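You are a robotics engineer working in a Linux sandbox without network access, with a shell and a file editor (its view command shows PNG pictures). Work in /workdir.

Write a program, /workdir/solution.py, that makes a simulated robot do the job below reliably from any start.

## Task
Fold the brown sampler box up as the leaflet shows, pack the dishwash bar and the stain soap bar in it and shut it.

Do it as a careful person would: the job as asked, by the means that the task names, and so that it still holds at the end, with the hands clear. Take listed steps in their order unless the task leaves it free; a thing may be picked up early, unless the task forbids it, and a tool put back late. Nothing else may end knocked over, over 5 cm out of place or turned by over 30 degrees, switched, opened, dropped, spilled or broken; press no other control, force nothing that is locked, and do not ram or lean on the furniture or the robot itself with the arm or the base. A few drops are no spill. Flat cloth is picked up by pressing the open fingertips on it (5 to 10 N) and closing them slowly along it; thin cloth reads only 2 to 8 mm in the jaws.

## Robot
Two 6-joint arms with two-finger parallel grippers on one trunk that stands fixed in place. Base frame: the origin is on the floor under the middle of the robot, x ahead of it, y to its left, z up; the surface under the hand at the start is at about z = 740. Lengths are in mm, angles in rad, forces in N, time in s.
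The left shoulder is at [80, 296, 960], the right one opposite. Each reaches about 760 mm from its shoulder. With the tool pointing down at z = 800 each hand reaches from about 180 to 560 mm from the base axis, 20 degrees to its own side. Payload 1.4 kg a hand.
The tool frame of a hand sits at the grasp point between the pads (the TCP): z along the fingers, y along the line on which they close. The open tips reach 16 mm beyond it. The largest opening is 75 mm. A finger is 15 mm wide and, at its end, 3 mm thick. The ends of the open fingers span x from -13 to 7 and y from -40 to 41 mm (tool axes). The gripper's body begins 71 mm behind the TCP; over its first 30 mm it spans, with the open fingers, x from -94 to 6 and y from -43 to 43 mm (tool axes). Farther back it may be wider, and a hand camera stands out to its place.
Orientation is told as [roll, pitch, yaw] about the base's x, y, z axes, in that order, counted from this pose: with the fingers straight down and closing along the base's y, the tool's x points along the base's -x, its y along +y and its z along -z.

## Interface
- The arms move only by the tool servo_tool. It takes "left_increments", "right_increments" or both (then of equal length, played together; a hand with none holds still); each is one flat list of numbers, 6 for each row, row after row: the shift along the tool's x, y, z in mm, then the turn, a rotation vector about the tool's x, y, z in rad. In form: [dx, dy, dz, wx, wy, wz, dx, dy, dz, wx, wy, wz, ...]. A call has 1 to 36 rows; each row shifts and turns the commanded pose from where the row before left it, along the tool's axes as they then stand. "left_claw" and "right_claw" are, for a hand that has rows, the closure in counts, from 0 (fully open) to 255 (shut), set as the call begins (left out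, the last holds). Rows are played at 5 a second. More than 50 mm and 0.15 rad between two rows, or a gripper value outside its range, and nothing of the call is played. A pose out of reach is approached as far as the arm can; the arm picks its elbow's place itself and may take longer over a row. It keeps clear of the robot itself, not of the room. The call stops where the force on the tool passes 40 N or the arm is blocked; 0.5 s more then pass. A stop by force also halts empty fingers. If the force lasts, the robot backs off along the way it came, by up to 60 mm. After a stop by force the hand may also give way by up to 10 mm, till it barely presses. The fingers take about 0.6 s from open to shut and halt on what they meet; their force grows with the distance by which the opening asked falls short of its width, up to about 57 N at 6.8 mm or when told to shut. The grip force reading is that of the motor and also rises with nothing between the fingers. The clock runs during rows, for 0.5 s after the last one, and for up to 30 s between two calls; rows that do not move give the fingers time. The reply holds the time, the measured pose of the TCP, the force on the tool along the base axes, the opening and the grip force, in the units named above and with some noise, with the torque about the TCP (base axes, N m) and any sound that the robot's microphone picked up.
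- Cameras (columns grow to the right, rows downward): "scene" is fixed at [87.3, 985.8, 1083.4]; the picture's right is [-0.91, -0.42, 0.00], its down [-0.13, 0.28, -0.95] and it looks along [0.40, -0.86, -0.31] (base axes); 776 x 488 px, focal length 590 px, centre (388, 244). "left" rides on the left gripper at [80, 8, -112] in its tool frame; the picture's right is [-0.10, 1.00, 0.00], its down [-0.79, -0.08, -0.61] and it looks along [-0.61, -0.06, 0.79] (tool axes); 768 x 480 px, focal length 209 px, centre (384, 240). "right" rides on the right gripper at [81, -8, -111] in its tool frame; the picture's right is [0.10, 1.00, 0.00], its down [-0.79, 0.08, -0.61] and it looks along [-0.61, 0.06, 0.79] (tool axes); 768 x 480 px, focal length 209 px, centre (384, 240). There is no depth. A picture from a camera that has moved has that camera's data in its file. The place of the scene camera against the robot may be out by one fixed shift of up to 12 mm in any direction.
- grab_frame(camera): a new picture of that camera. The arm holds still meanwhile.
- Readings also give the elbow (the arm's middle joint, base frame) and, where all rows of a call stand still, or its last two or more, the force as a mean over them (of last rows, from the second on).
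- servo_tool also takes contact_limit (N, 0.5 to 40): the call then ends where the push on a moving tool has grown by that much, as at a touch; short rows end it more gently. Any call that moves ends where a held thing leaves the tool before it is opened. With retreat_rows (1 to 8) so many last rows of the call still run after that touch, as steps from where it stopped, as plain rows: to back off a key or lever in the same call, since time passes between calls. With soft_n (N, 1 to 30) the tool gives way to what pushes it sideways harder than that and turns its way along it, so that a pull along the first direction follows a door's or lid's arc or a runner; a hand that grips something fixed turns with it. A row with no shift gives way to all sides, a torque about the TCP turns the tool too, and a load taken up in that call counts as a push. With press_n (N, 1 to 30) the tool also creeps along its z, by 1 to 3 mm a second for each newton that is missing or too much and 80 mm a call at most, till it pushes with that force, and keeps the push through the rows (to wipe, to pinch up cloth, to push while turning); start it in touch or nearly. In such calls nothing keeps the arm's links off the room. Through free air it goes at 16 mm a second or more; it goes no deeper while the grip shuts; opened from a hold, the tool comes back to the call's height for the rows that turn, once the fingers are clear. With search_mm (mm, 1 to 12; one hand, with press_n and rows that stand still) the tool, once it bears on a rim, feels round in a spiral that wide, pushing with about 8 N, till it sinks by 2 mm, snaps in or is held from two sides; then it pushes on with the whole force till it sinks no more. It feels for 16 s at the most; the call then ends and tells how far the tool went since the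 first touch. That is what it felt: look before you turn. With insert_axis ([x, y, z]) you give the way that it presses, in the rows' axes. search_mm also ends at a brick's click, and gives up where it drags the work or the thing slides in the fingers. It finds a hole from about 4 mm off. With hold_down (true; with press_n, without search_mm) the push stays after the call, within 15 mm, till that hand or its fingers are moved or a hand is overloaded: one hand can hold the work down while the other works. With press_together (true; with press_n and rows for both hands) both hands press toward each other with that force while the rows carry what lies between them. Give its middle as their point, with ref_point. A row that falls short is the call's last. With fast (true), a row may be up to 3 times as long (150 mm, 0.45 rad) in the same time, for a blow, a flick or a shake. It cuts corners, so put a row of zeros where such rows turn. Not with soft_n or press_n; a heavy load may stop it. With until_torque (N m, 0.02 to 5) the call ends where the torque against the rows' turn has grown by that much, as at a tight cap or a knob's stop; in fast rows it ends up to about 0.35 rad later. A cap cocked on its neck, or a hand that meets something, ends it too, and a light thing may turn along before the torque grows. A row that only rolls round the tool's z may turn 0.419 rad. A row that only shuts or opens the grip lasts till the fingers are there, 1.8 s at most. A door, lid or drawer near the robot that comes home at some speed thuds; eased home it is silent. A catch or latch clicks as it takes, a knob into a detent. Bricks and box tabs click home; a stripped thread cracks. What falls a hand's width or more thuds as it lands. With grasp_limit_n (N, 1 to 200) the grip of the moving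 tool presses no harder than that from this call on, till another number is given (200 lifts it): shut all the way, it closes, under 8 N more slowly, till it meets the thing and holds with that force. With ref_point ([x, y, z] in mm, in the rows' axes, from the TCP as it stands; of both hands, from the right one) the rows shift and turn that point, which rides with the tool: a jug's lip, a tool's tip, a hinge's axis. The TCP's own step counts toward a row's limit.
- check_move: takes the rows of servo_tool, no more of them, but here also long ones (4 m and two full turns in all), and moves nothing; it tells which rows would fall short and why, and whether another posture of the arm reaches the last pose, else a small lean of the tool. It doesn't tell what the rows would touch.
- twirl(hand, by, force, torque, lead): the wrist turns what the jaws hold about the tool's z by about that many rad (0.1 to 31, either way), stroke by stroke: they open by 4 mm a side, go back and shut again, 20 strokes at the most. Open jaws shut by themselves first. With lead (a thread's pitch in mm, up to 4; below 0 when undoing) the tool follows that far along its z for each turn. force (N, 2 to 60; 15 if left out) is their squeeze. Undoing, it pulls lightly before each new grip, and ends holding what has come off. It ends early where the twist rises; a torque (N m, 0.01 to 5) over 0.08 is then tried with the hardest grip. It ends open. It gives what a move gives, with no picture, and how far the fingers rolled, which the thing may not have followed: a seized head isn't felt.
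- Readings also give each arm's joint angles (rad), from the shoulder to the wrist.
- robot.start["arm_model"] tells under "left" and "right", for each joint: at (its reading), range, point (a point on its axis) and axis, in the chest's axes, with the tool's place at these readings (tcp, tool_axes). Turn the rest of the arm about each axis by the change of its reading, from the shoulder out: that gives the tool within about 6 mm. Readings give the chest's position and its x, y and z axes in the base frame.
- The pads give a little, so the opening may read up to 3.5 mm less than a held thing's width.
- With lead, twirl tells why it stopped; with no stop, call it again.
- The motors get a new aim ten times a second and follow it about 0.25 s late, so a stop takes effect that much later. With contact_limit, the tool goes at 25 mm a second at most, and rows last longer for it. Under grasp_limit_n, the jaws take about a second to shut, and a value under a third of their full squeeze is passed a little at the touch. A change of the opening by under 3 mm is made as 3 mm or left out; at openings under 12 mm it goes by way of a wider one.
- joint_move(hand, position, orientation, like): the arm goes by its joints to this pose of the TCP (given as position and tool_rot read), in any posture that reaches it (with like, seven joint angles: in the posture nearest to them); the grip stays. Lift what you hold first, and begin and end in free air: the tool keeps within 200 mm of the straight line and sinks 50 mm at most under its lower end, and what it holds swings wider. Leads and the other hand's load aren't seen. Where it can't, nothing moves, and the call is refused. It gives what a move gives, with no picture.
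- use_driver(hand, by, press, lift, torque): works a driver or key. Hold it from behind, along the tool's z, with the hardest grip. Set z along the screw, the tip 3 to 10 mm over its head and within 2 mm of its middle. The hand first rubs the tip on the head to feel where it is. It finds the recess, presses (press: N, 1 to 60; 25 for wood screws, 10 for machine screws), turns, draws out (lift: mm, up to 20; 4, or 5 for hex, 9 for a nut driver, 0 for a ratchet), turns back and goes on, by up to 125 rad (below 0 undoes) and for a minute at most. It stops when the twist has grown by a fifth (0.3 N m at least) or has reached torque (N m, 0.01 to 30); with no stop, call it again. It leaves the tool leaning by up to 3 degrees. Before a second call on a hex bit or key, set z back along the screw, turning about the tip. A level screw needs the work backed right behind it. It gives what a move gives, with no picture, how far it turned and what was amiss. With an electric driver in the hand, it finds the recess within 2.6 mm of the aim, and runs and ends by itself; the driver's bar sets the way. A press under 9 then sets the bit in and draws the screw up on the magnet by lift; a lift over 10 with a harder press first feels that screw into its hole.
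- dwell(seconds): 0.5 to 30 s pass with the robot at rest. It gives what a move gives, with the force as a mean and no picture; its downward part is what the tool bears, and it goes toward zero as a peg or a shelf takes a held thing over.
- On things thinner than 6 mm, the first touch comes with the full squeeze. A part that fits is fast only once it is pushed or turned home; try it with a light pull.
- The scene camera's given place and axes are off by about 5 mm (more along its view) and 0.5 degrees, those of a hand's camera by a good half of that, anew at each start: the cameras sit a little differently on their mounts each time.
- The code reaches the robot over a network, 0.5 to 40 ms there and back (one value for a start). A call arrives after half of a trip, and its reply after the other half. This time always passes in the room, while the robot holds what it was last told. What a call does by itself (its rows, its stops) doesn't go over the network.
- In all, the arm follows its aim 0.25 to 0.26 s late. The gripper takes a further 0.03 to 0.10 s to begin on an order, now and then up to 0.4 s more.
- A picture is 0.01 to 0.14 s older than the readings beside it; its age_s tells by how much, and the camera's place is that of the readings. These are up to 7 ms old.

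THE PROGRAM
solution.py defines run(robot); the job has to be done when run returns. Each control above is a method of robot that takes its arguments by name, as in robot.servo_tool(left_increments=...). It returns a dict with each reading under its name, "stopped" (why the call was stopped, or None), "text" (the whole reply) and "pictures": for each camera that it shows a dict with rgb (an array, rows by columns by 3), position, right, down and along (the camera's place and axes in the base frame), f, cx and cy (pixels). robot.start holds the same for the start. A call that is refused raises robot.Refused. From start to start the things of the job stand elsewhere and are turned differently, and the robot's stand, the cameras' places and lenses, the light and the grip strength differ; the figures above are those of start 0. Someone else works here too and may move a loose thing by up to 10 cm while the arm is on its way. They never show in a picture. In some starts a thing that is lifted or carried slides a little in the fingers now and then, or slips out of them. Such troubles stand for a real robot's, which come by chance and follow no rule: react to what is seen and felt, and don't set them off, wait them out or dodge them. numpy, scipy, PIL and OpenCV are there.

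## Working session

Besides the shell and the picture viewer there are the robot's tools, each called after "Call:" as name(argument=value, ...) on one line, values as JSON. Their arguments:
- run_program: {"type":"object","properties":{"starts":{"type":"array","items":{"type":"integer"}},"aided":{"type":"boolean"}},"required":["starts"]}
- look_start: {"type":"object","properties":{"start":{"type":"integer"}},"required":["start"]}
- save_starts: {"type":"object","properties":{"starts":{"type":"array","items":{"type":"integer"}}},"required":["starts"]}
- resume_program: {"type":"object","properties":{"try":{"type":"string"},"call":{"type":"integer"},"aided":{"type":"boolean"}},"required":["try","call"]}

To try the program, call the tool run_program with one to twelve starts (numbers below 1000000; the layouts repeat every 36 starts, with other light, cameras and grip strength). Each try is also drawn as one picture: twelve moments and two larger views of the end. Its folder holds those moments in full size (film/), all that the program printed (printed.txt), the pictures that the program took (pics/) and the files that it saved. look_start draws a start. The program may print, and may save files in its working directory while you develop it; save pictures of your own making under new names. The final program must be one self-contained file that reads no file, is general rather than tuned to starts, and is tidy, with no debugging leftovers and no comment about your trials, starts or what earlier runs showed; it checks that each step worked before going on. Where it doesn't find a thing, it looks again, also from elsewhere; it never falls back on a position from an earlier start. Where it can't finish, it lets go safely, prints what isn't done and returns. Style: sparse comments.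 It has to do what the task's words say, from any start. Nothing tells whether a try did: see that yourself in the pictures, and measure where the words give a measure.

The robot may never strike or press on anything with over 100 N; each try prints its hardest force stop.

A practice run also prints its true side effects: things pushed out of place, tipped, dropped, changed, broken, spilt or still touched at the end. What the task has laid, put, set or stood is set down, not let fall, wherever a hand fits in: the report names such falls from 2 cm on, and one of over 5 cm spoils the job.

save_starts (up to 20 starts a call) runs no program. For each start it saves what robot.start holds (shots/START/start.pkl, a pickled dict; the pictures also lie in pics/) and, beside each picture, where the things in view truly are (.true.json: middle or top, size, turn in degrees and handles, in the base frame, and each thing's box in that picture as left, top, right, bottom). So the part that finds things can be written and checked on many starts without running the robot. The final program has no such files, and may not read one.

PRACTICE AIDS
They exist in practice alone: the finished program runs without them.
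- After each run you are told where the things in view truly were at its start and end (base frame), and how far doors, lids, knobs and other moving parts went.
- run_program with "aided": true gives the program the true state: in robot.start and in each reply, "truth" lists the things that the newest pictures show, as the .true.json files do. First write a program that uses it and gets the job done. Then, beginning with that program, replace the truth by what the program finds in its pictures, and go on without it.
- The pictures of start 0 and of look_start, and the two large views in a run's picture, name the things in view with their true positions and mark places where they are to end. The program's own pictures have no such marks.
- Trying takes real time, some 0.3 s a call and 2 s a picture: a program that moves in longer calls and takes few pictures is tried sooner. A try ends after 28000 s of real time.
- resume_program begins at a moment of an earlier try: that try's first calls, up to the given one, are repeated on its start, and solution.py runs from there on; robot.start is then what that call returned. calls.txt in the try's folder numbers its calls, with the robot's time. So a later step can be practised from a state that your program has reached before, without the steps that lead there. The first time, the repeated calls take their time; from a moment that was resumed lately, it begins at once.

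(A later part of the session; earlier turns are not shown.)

View /workdir/dev/sheet0.png

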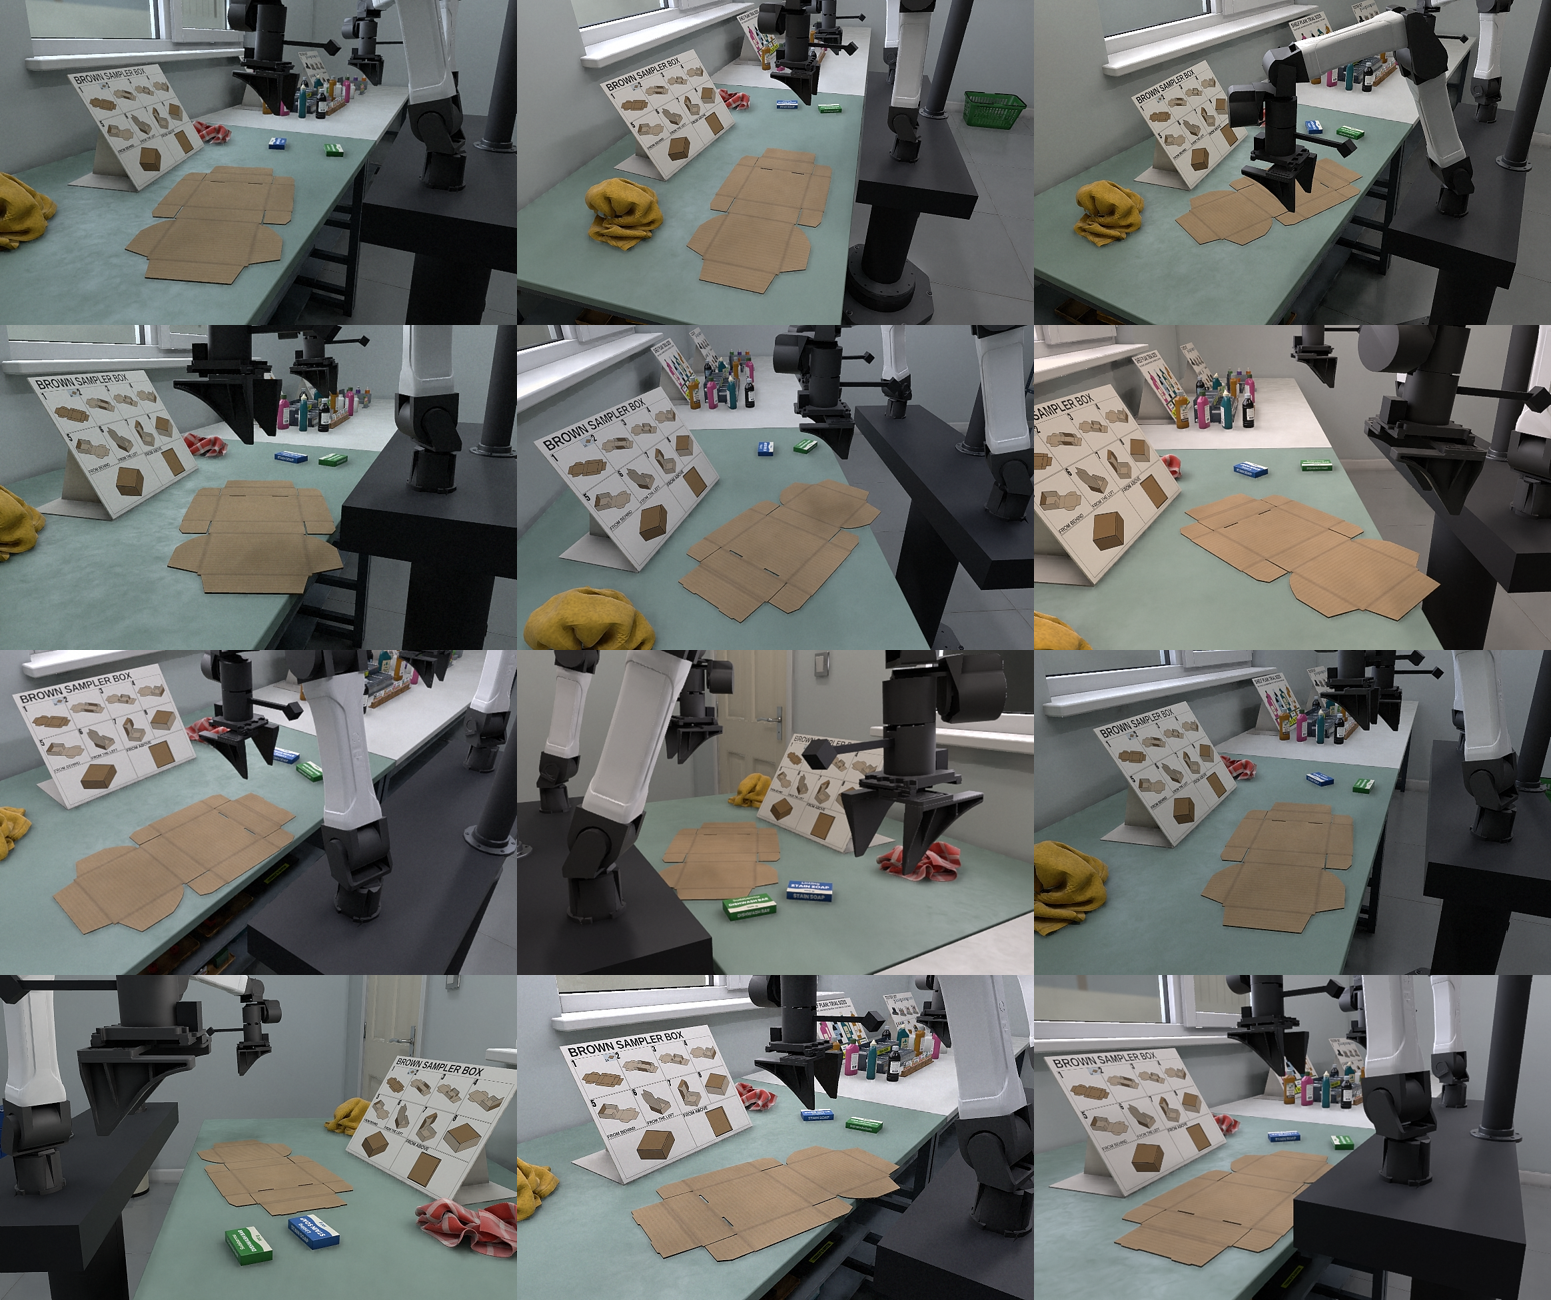

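View /workdir/dev/leaf.png

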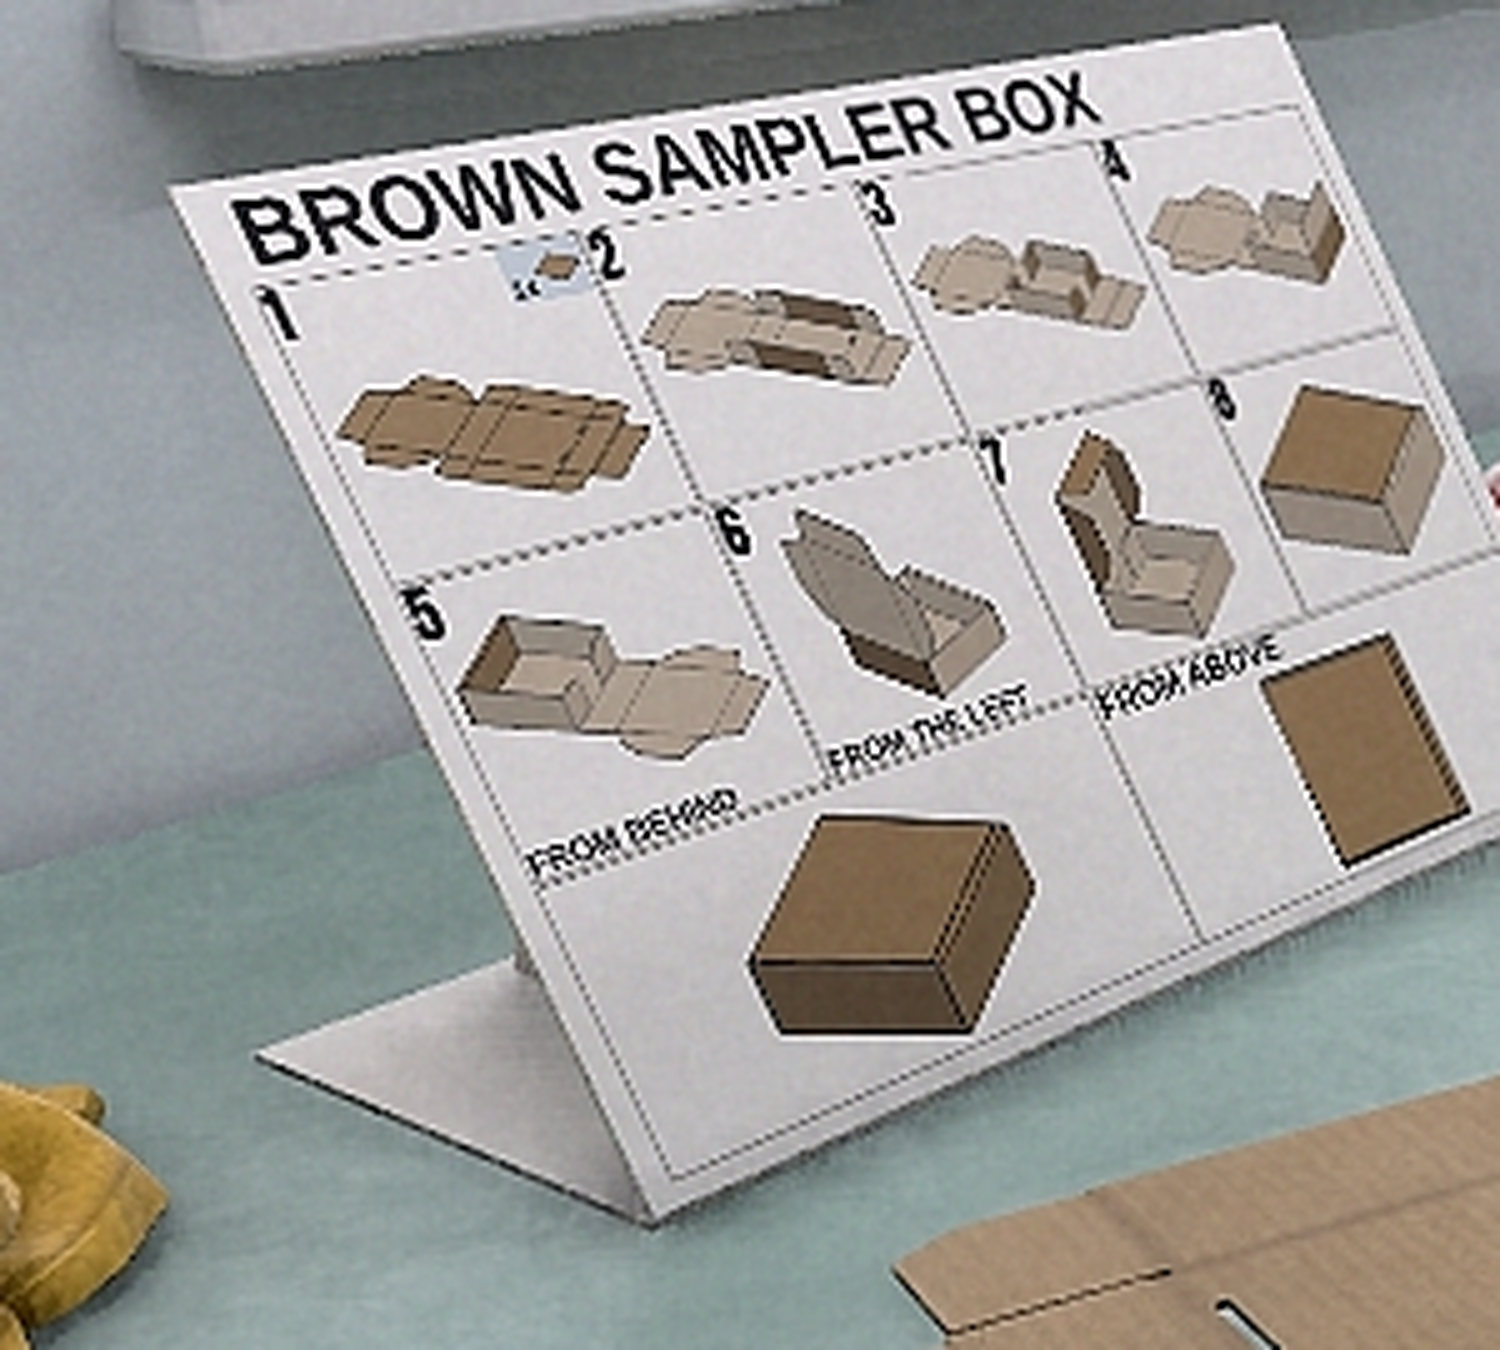

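```bash
cd /workdir; cat > solution.py <<'E'
import os, pickle, numpy as np
from scipy.spatial.transform import Rotation as Rot
R0 = np.diag([-1.,1.,-1.])
def rot_of(rpy): return Rot.from_euler('xyz', rpy).as_matrix() @ R0
def run(robot):
    print(os.getcwd(), os.path.exists('/workdir/dev'), [a for a in dir(robot) if not a.startswith('_')])
    log=[robot.start]
    st=robot.start
    cmd={h:[np.array(st[h+'_position']),rot_of(st[h+'_tool_rot'])] for h in ('left','right')}
    def go(h,p,R,claw=None,step=40,**kw):
        p0,Ra=cmd[h]; p=np.array(p,float)
        rv=Rot.from_matrix(Ra.T@R).as_rotvec()
        n=int(max(1,np.ceil(np.linalg.norm(p-p0)/step),np.ceil(np.linalg.norm(rv)/0.13)))
        rows=[];Rc=Ra
        for i in range(n):
            rows+=list(Rc.T@(p-p0)/n)+list(rv/n); Rc=Rc@Rot.from_rotvec(rv/n).as_matrix()
        a={h+'_increments':[float(x) for x in rows]}
        if claw is not None:a[h+'_claw']=claw
        r=robot.servo_tool(**a,**kw); cmd[h]=[p,R]; log.append(r)
        print('cmd',h,p.round(1),'got',r[h+'_position'],r[h+'_tool_rot'],r[h+'_force'],r['stopped'],r['time_s'],list(r.get('pictures',{})))
        return r
    def pic(c):
        r=robot.grab_frame(camera=c); log.append(r); return r
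    r=go('left',[368,221,954],rot_of([0,0,0])); print(r['text']); print(r.keys())
    r=go('left',[368,221,954],rot_of([0,0,0]))
    r=go('left',[400,221,1000],rot_of([0,0.4,0])); r=pic('left'); print(r['text']); print(r.keys())
    r=go('left',[400,221,1000],rot_of([0,0.4,0]))
    r=go('left',[400,221,1000],rot_of([0,0.4,0]))
    r=go('left',[620,160,880],rot_of([0,-0.9,0])); pic('left'); pic('scene')
    r=go('left',[620,160,880],rot_of([0,-0.9,0]))
    r=go('left',[620,160,880],rot_of([0,-0.9,0]))
    r=go('left',[500,300,900],rot_of([0,0,0]),claw=255); pic('left');pic('scene')
    r=go('left',[500,300,900],rot_of([0,0,1.57]),claw=0); pic('left');pic('scene')
    r=go('left',[500,300,900],rot_of([0,0,-1.57]),claw=128); pic('left');pic('scene')
    r=robot.check_move(left_increments=[0,0,0,0,0,1.5,300,0,0,0,0,0]); print(r['text'])
    pickle.dump(log,open('log.pkl','wb'))
E
```

```text
(no output)
```

Call:
run_program(starts=[0], aided=true)

```text
start 0: the program ran to its end; ended at 19 s after 21 calls; force stops 0; side effects: none; picture: runs/003_start0/film.png
truly, at the start (base frame, mm): brown sampler box middle [488.0, 236.0, 741.0], turned 18.0 degrees; dishwash bar middle [364.0, -214.0, 749.0], turned -69.0 degrees; brown sampler box inside top [488.0, 238.0, 743.0], turned 18.0 degrees; stain soap bar middle [553.0, -215.0, 749.0], turned 106.0 degrees; brown sampler box left side middle [378.0, 201.0, 741.0], turned to -0.0 degrees (shut 90.0, open 0.0); brown sampler box left back ear middle [345.0, 304.0, 741.0], turned to 0.0 degrees (shut 90.0, open 0.0); brown sampler box left front ear middle [411.0, 99.0, 741.0], turned to -0.0 degrees (shut 90.0, open 0.0); brown sampler box back wall middle [454.0, 342.0, 741.0], turned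 to -0.0 degrees (shut 90.0, open 0.0); brown sampler box front wall middle [522.0, 131.0, 741.0], turned to -0.0 degrees (shut 90.0, open 0.0); brown sampler box left lid wing middle [322.0, 414.0, 741.0], turned to 0.0 degrees (shut 90.0, open 0.0); brown sampler box wall top middle [532.0, 100.0, 741.0], turned to -0.0 degrees (shut 90.0, open 0.0); brown sampler box lid middle [422.0, 442.0, 741.0], turned to 0.0 degrees (shut 90.0, open 0.0); brown sampler box inner wall middle [541.0, 69.0, 741.0], turned to 0.0 degrees (shut 90.0, open 0.0); brown sampler box right side middle [598.0, 271.0, 741.0], turned to -0.0 degrees (shut 90.0, open 0.0); brown sampler box right back ear middle [565.0, 374.0, 741.0], turned to 0.0 degrees (shut 90.0, open 0.0); brown sampler box right front ear middle [631.0, 169.0, 741.0], turned to -0.0 degrees (shut 90.0, open 0.0)
truly, at the end (base frame, mm): brown sampler box middle [488.0, 236.0, 741.0], turned 18.0 degrees; dishwash bar middle [364.0, -214.0, 749.0], turned -69.0 degrees; brown sampler box inside top [488.0, 238.0, 743.0], turned 18.0 degrees; stain soap bar middle [553.0, -215.0, 749.0], turned 106.0 degrees; brown sampler box back wall middle [454.0, 342.0, 741.0], turned to -0.0 degrees (shut 90.0, open 0.0); brown sampler box right back ear middle [565.0, 374.0, 741.0], turned to 0.0 degrees (shut 90.0, open 0.0); brown sampler box right side middle [598.0, 271.0, 741.0], turned to -0.0 degrees (shut 90.0, open 0.0); brown sampler box left back ear middle [345.0, 304.0, 741.0], turned to 0.0 degrees (shut 90.0, open 0.0); brown sampler box left side middle [378.0, 201.0, 741.0], turned to -0.0 degrees (shut 90.0, open 0.0); brown sampler box lid middle [422.0, 442.0, 741.0], turned to 0.0 degrees (shut 90.0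, open 0.0); brown sampler box front wall middle [522.0, 131.0, 741.0], turned to -0.0 degrees (shut 90.0, open 0.0); brown sampler box right lid wing middle [521.0, 477.0, 741.0], turned to 0.0 degrees (shut 90.0, open 0.0); brown sampler box right front ear middle [631.0, 169.0, 741.0], turned to -0.0 degrees (shut 90.0, open 0.0); brown sampler box wall top middle [532.0, 100.0, 741.0], turned to -0.0 degrees (shut 90.0, open 0.0); brown sampler box left lid wing middle [322.0, 414.0, 741.0], turned to 0.0 degrees (shut 90.0, open 0.0); brown sampler box left front ear middle [411.0, 99.0, 741.0], turned to -0.0 degrees (shut 90.0, open 0.0)
truly, parts that move: brown sampler box left side turns from 90 (shut) to 0 (open) degrees: -0 at the start, -0 to -0 on the way, -0 at the end; brown sampler box left back ear turns from 90 (shut) to 0 (open) degrees: 0 at the start, 0 to 0 on the way, 0 at the end; brown sampler box left front ear turns from 90 (shut) to 0 (open) degrees: -0 at the start, -0 to -0 on the way, -0 at the end; brown sampler box back wall turns from 90 (shut) to 0 (open) degrees: -0 at the start, -0 to -0 on the way, -0 at the end; brown sampler box front wall turns from 90 (shut) to 0 (open) degrees: -0 at the start, -0 to -0 on the way, -0 at the end; brown sampler box left lid wing turns from 90 (shut) to 0 (open) degrees: 0 at the start, 0 to 0 on the way, 0 at the end; brown sampler box wall top turns from 90 (shut) to 0 (open) degrees: -0 at the start, -0 to -0 on the way, -0 at the end; brown sampler box lid turns from 90 (shut) to 0 (open) degrees: 0 at the start, 0 to 0 on the way, 0 at the end
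6] None 1.3 []
time_s: 1.3
left_position: [368.6, 220.6, 953.6]
left_tool_rot: [-0.003, -0.007, -0.009]
left_force: [-6.5, 1.5, -2.6]
left_torque: [-0.04, -0.06, -0.06]
left_gripper_width: 75.1
left_grip_force: 0.1
left_joint angles: [0.22, 0.34, 0.0, 1.531, 1.265, 1.567, 0.213]
left_elbow: [165.1, 276.0, 1208.9]
right_position: [276.8, -437.2, 952.7]
right_tool_rot: [-0.005, 0.014, -0.011]
right_force: [0.0, 0.4, 0.0]
right_torque: [-0.04, -0.05, 0.01]
right_gripper_width: 75.1
right_grip_force: 0.1
right_joint angles: [-0.48, 0.103, 0.0, 1.829, 1.22, 1.581, -0.471]
right_elbow: [102.0, -321.9, 1223.0]
left joints allow a turn about the tool's z of: [2.269, -1.92]
chest position: [0.0, 0.0, 959.9]
chest axes: [[1.0, 0.0, 0.0], [0.0, 1.0, 0.0], [0.0, 0.0, 1.0]]
dict_keys(['stopped', 'text', 'time_s', 'left_position', 'left_tool_rot', 'left_force', 'left_torque', 'left_gripper_width', 'left_grip_force', 'left_joint angles', 'left_elbow', 'right_position', 'right_tool_rot', 'right_force', 'right_torque', 'right_gripper_width', 'right_grip_force', 'right_joint angles', 'right_elbow', "left joints allow a turn about the tool's z of", 'chest position', 'chest axes', 'truth', 'pictures'])
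cmd left [368. 221. 954.] got [368.6, 220.6, 953.7] [-0.003, -0.007, -0.009] [-6.8, 2.6, -3.0] None 2.0 []
cmd left [ 400.  221. 1000.] got [383.4, 220.7, 969.3] [0.004, 0.124, 0.007] [-8.6, 0.1, -2.7] None 2.9 []
taken
dict_keys(['stopped', 'text', 'taken', 'truth', 'pictures'])
cmd left [ 400.  221. 1000.] got [380.0, 221.1, 970.4] [0.005, 0.138, 0.007] [-8.2, 1.8, -2.8] None 3.7 []
cmd left [ 400.  221. 1000.] got [380.1, 221.1, 970.4] [0.005, 0.138, 0.007] [-7.5, 0.3, -3.2] None 4.4 []
cmd left [620. 160. 880.] got [614.9, 160.0, 901.9] [-0.007, -1.098, 0.003] [-1.0, 1.6, 1.6] None 6.9 []
cmd left [620. 160. 880.] got [621.4, 159.2, 909.6] [-0.016, -1.141, 0.016] [-0.9, 1.2, 2.8] None 7.7 []
cmd left [620. 160. 880.] got [621.3, 159.2, 909.6] [-0.016, -1.141, 0.016] [-1.1, 0.9, 2.9] None 8.4 []
cmd left [500. 300. 900.] got [510.7, 300.4, 900.0] [0.009, -0.295, 0.017] [-8.1, 0.6, -1.8] None 10.4 []
cmd left [500. 300. 900.] got [497.7, 301.1, 895.1] [-0.234, -0.011, 1.541] [7.7, 0.7, -0.4] None 13.6 []
cmd left [500. 300. 900.] got [497.1, 299.5, 895.5] [0.236, -0.014, -1.539] [7.6, -1.3, -0.1] None 19.1 []
left hand would fall short: row 1, 2 (row 1: joint 6 at its end (1 is at the shoulder); short by 2.0 mm and 0.925 rad; no clear posture reaches the last pose from here)
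```

```bash
cd /workdir; ls runs runs/003_start0 runs/003_start0/*/; head -c 900 runs/003_start0/printed.txt; cat runs/003_start0/calls.txt | cut -c1-200; python3 -c "
import pickle
L=pickle.load(open('runs/003_start0/log.pkl','rb'))
for r in L[3:7]: print(r['text'][:300] , '...', r['text'][-500:]); print('truth',len(r.get('truth',[]) or []))
"
```

```text
runs:
003_start0

runs/003_start0:
calls.txt
film
film.png
log.pkl
pics
printed.txt
solution.py

runs/003_start0/film/:
00_0s.png
01_7s.png
02_7s.png
03_7s.png
04_10s.png
05_10s.png
06_14s.png
07_14s.png
08_19s.png
09_19s.png
10_19s.png
11_19s.png

runs/003_start0/pics/:
000_left.json
000_left.png
000_right.json
000_right.png
000_scene.json
000_scene.png
004_left.json
004_left.png
009_left.json
009_left.png
010_scene.json
010_scene.png
014_left.json
014_left.png
015_scene.json
015_scene.png
017_left.json
017_left.png
018_scene.json
018_scene.png
021_left.json
021_left.png
022_scene.json
022_scene.png
/workdir/runs/003_start0 True ['Refused', 'start']
cmd left [368. 221. 954.] got [368.6, 220.6, 953.6] [-0.003, -0.007, -0.009] [-6.5, 1.5, -2.6] None 1.3 []
time_s: 1.3
left_position: [368.6, 220.6, 953.6]
left_tool_rot: [-0.003, -0.007, -0.009]
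left_force: [-6.5, 1.5, -2.6]
left_torque: [-0.04, -0.06, -0.06]
left_gripper_width: 75.1
left_grip_force: 0.1
left_joint angles: [0.22, 0.34, 0.0, 1.531, 1.265, 1.567, 0.213]
left_elbow: [165.1, 276.0, 1208.9]
right_position: [276.8, -437.2, 952.7]
right_tool_rot: [-0.005, 0.014, -0.011]
right_force: [0.0, 0.4, 0.0]
right_torque: [-0.04, -0.05, 0.01]
right_gripper_width: 75.1
right_grip_force: 0.1
right_joint angles: [-0.48, 0.103, 0.0, 1.829, 1.22, 1.581, -0.471]
right_elbow: [102.0, -321.9, 1223.0]
left joints allow a turn about the tool's z of: [2.269, -1.92]
chest position: [0.0, 0.0, 959.9]
chest axes: [[1.0, 0.0, 0.0], [0.0, 1.0, 0.0], [01 1.3 s servo_tool
2 2.0 s servo_tool
3 2.9 s servo_tool
4 3.0 s grab_frame
5 3.7 s servo_tool
6 4.4 s servo_tool
7 6.9 s servo_tool
8 7.0 s grab_frame
9 7.0 s grab_frame
10 7.7 s servo_tool
11 8.4 s servo_tool
12 10.4 s servo_tool
13 10.4 s grab_frame
14 10.4 s grab_frame
15 13.6 s servo_tool
16 13.6 s grab_frame
17 13.6 s grab_frame
18 19.1 s servo_tool
19 19.2 s grab_frame
20 19.2 s grab_frame
21 19.2 s check_move
time_s: 2.9
left_position: [383.4, 220.7, 969.3]
left_tool_rot: [0.004, 0.124, 0.007]
left_force: [-8.6, 0.1, -2.7]
left_torque: [0.03, -0.09, 0.04]
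left_gripper_width: 75.1
left_grip_force: 0.2
left_joint angles: [0.202, 0.527, 0.0, 1.227, 1.508, 1.548, 0.208]
left_elbow: [209.9, 269.0, 1187.9]
lef ... e shoulder); short by 8.0 mm and 0.052 rad)
right_position: [276.8, -437.2, 952.7]
right_tool_rot: [-0.005, 0.014, -0.011]
right_force: [-0.5, 0.6, 0.6]
right_torque: [0.01, -0.01, 0.04]
right_gripper_width: 75.1
right_grip_force: 0.1
right_joint angles: [-0.48, 0.103, 0.0, 1.829, 1.22, 1.581, -0.471]
right_elbow: [102.0, -321.9, 1223.0]
left joints allow a turn about the tool's z of: [2.269, -1.92]
chest position: [0.0, 0.0, 959.9]
chest axes: [[1.0, 0.0, 0.0], [0.0, 1.0, 0.0], [0.0, 0.0, 1.0]]
truth 16
taken ... taken
truth 16
time_s: 3.7
left_position: [380.0, 221.1, 970.4]
left_tool_rot: [0.005, 0.138, 0.007]
left_force: [-8.2, 1.8, -2.8]
left_mean force: [-8.37, 0.52, -3.05]
left_torque: [0.04, -0.05, 0.06]
left_gripper_width: 75.1
left_grip_force: 0.1
left_joint angles: [0.202, 0.527, 0.0, 1.227, 1.524, 1.546, 0.208]
 ... 1187.9]
right_position: [276.8, -437.2, 952.7]
right_tool_rot: [-0.005, 0.014, -0.011]
right_force: [-0.5, 0.5, 0.2]
right_mean force: [0.2, -0.02, -0.26]
right_torque: [0.02, 0.0, 0.02]
right_gripper_width: 75.1
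right_grip_force: 0.0
right_joint angles: [-0.48, 0.103, 0.0, 1.829, 1.22, 1.581, -0.471]
right_elbow: [102.0, -321.9, 1223.0]
left joints allow a turn about the tool's z of: [2.269, -1.92]
chest position: [0.0, 0.0, 959.9]
chest axes: [[1.0, 0.0, 0.0], [0.0, 1.0, 0.0], [0.0, 0.0, 1.0]]
truth 16
time_s: 4.4
left_position: [380.1, 221.1, 970.4]
left_tool_rot: [0.005, 0.138, 0.007]
left_force: [-7.5, 0.3, -3.2]
left_mean force: [-8.19, 0.61, -2.61]
left_torque: [0.09, -0.05, 0.07]
left_gripper_width: 75.1
left_grip_force: 0.1
left_joint angles: [0.202, 0.529, 0.0, 1.225, 1.524, 1.546, 0.208]
 ... ]
right_position: [276.8, -437.2, 952.7]
right_tool_rot: [-0.005, 0.014, -0.011]
right_force: [0.3, -0.4, -0.9]
right_mean force: [0.24, -0.28, -0.03]
right_torque: [-0.02, -0.05, -0.01]
right_gripper_width: 75.1
right_grip_force: 0.1
right_joint angles: [-0.48, 0.103, 0.0, 1.829, 1.22, 1.581, -0.471]
right_elbow: [102.0, -321.9, 1223.0]
left joints allow a turn about the tool's z of: [2.269, -1.92]
chest position: [0.0, 0.0, 959.9]
chest axes: [[1.0, 0.0, 0.0], [0.0, 1.0, 0.0], [0.0, 0.0, 1.0]]
truth 16
```

View /workdir/runs/003_start0/film.png

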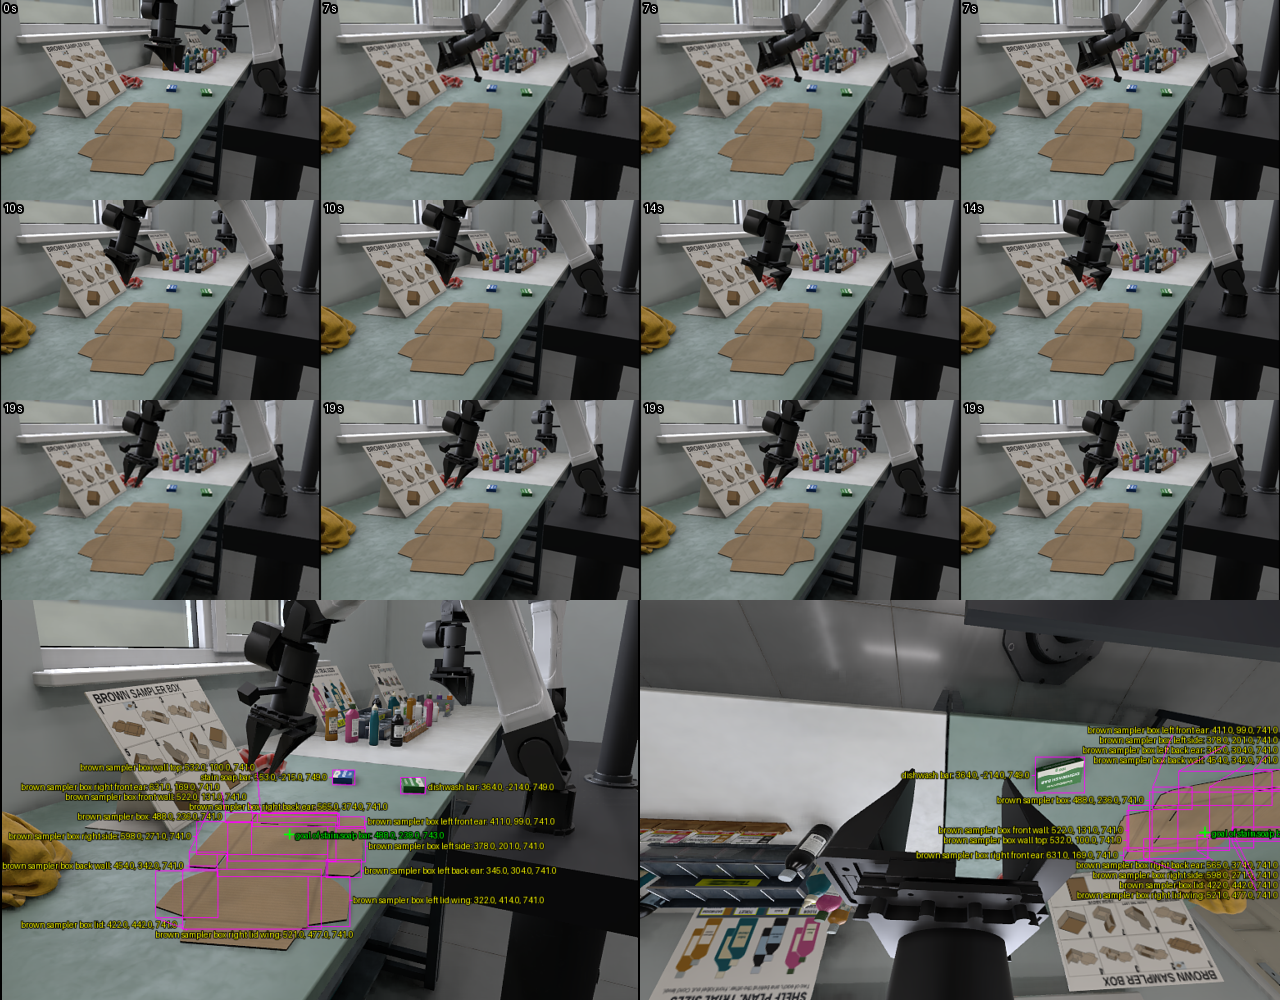

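```bash
cd /workdir; python3 -c "
from PIL import Image
p='runs/003_start0/pics/'
W=Image.new('RGB',(1536,960))
for i,n in enumerate(['009_left','014_left','017_left','021_left']):
    W.paste(Image.open(p+n+'.png'),((i%2)*768,(i//2)*480))
W.save('dev/v.png')
"
```

```text
(no output)
```

View /workdir/dev/v.png

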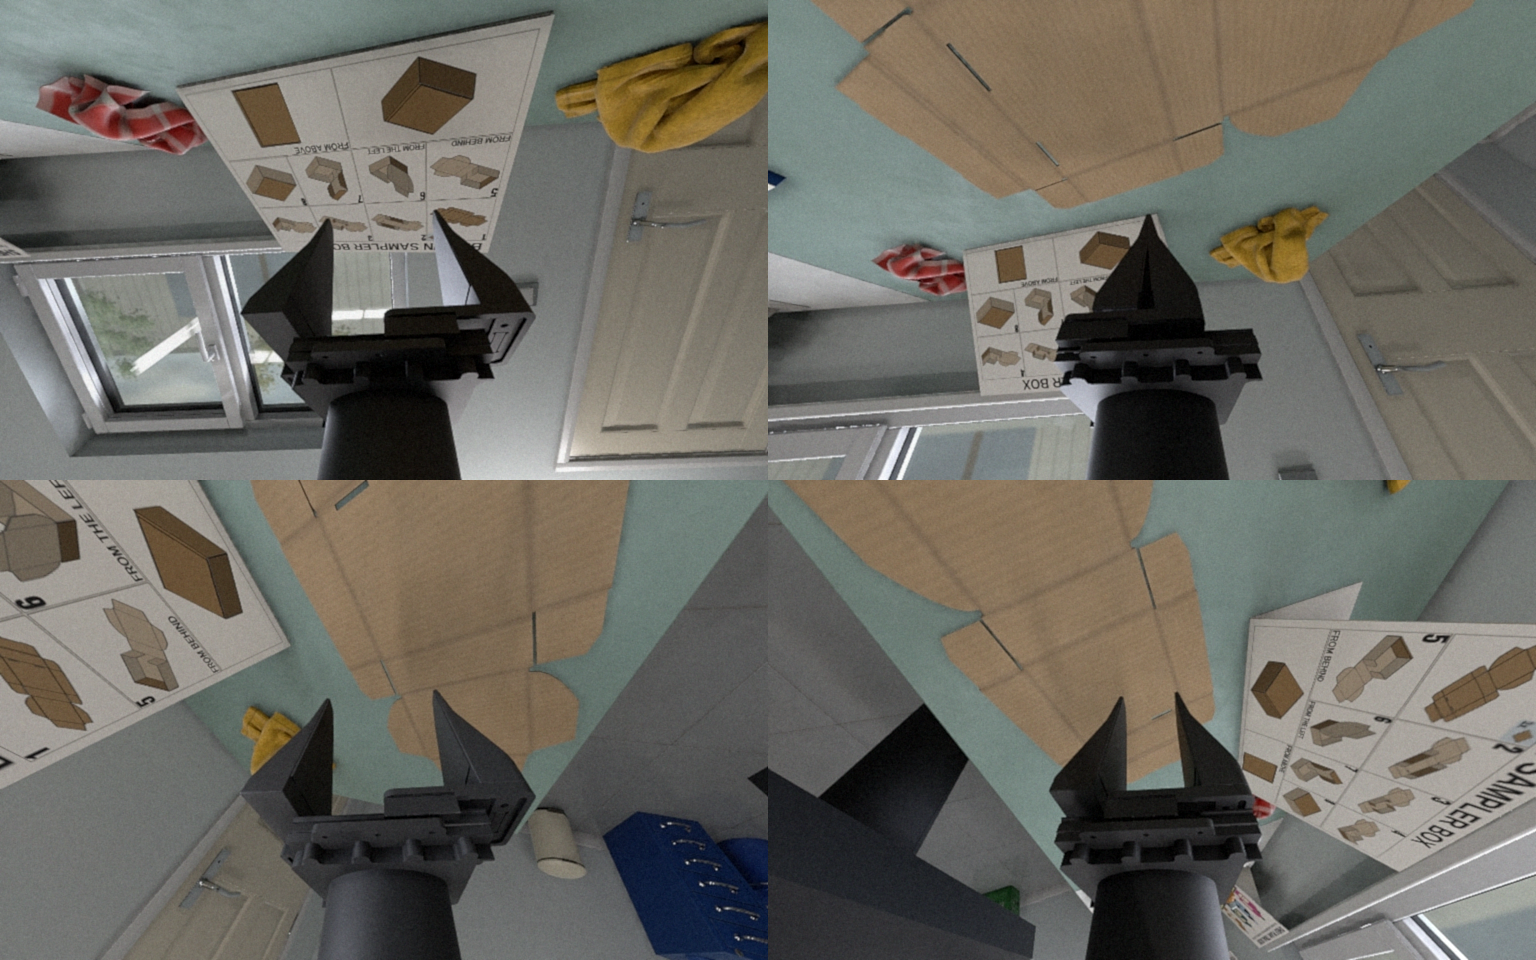

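```bash
cd /workdir; cat > dev/geo.py <<'E'
import json,numpy as np,collections
acc=collections.defaultdict(list)
for s in range(36):
    th={}
    for c in ('scene','left','right'):
        for t in json.load(open(f'shots/{s}/pics/000_{c}.true.json'))['things']: th[t['name']]=t
    b=th['brown sampler box']; c=np.array(b['centre'][:2])
    if 'brown sampler box lid' in th:
        d=np.array(th['brown sampler box lid']['centre'][:2])-c
    elif 'brown sampler box inner wall' in th: d=c-np.array(th['brown sampler box inner wall']['centre'][:2])
    else: continue
    v=d/np.linalg.norm(d); u=np.array([v[1],-v[0]]); M=np.array([u,v])
    for n,t in th.items():
        if n.startswith('brown') and 'pivot' in t:
            acc[n].append(np.r_[M@(np.array(t['centre'][:2])-c),M@(np.array(t['pivot'][:2])-c),M@np.array(t['axis'][:2]),M@(np.array(t['handles'][0][:2])-c) if 'handles' in t else [0,0]])
        elif 'inside' in n: acc[n].append(M@(np.array(t['top'][:2])-c))
for n,a in acc.items(): print(n[18:].ljust(18),len(a),np.mean(a,0).round(1))
E
python3 dev/geo.py
cat > dev/rect.py <<'E'
import json,numpy as np,cv2,pickle
out=[]
for s in (4,5,10):
    d=pickle.load(open(f'shots/{s}/start.pkl','rb')); p=d['pictures']['scene']
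    th={t['name']:t for t in json.load(open(f'shots/{s}/pics/000_scene.true.json'))['things']}
    c=np.array(th['brown sampler box']['centre']); dd=np.array(th['brown sampler box lid']['centre'])-c
    v=dd/np.linalg.norm(dd); u=np.array([v[1],-v[0],0])
    V,U=np.meshgrid(np.arange(-230,380,.4),np.arange(-170,170,.8))
    P=c+[0,0,2]+U[...,None]*u+V[...,None]*v-p['position']
    z=P@p['along']; x=P@p['right']/z*p['f']+p['cx']-.5; y=P@p['down']/z*p['f']+p['cy']-.5
    out.append(cv2.remap(p['rgb'],x.astype('f4'),y.astype('f4'),cv2.INTER_CUBIC)[:,::2])
cv2.imwrite('dev/v.png',np.vstack(out)[...,::-1])
E
python3 dev/rect.py
```

```text
inside             36 [0.  1.7]
left side          34 [-1.157e+02 -0.000e+00 -8.650e+01  1.000e-01  0.000e+00  1.000e+00
  0.000e+00  0.000e+00]
left back ear      35 [-115.5  107.7 -116.3   78.1    1.    -0.  -104.2  130.3]
left front ear     26 [-115.4 -107.6 -116.3  -78.2   -1.     0.  -104.2 -130.1]
back wall          35 [-1.000e-01  1.108e+02  0.000e+00  8.150e+01  1.000e+00 -0.000e+00
  0.000e+00  0.000e+00]
front wall         32 [   0.  -110.8   -0.   -81.6   -1.     0.     0.     0. ]
left lid wing      30 [-104.5  219.7  -82.1  216.3    0.     1.  -124.   233.9]
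wall top           29 [-1.000e-01 -1.433e+02 -1.000e-01 -1.397e+02 -1.000e+00  0.000e+00
  0.000e+00  0.000e+00]
lid                34 [ 0.000e+00  2.162e+02 -1.000e-01  1.395e+02  1.000e+00 -0.000e+00
  0.000e+00  0.000e+00]
inner wall         23 [-1.000e-01 -1.751e+02 -0.000e+00 -1.464e+02 -1.000e+00  0.000e+00
 -0.000e+00 -1.957e+02]
right side         26 [ 1.157e+02 -1.000e-01  8.650e+01 -1.000e-01 -0.000e+00 -1.000e+00
  0.000e+00  0.000e+00]
right back ear     31 [115.5 107.5 116.2  78.1   1.   -0.  111.2 130.1]
right front ear    25 [ 115.5 -107.8  116.3  -78.2   -1.    -0.   111.2 -130.2]
lid flap           20 [-1.000e-01  3.171e+02 -1.000e-01  2.926e+02  1.000e+00 -0.000e+00
 -1.000e-01  3.345e+02]
right lid wing     21 [104.3 219.8  81.9 216.3  -0.   -1.  123.9 233.8]
```

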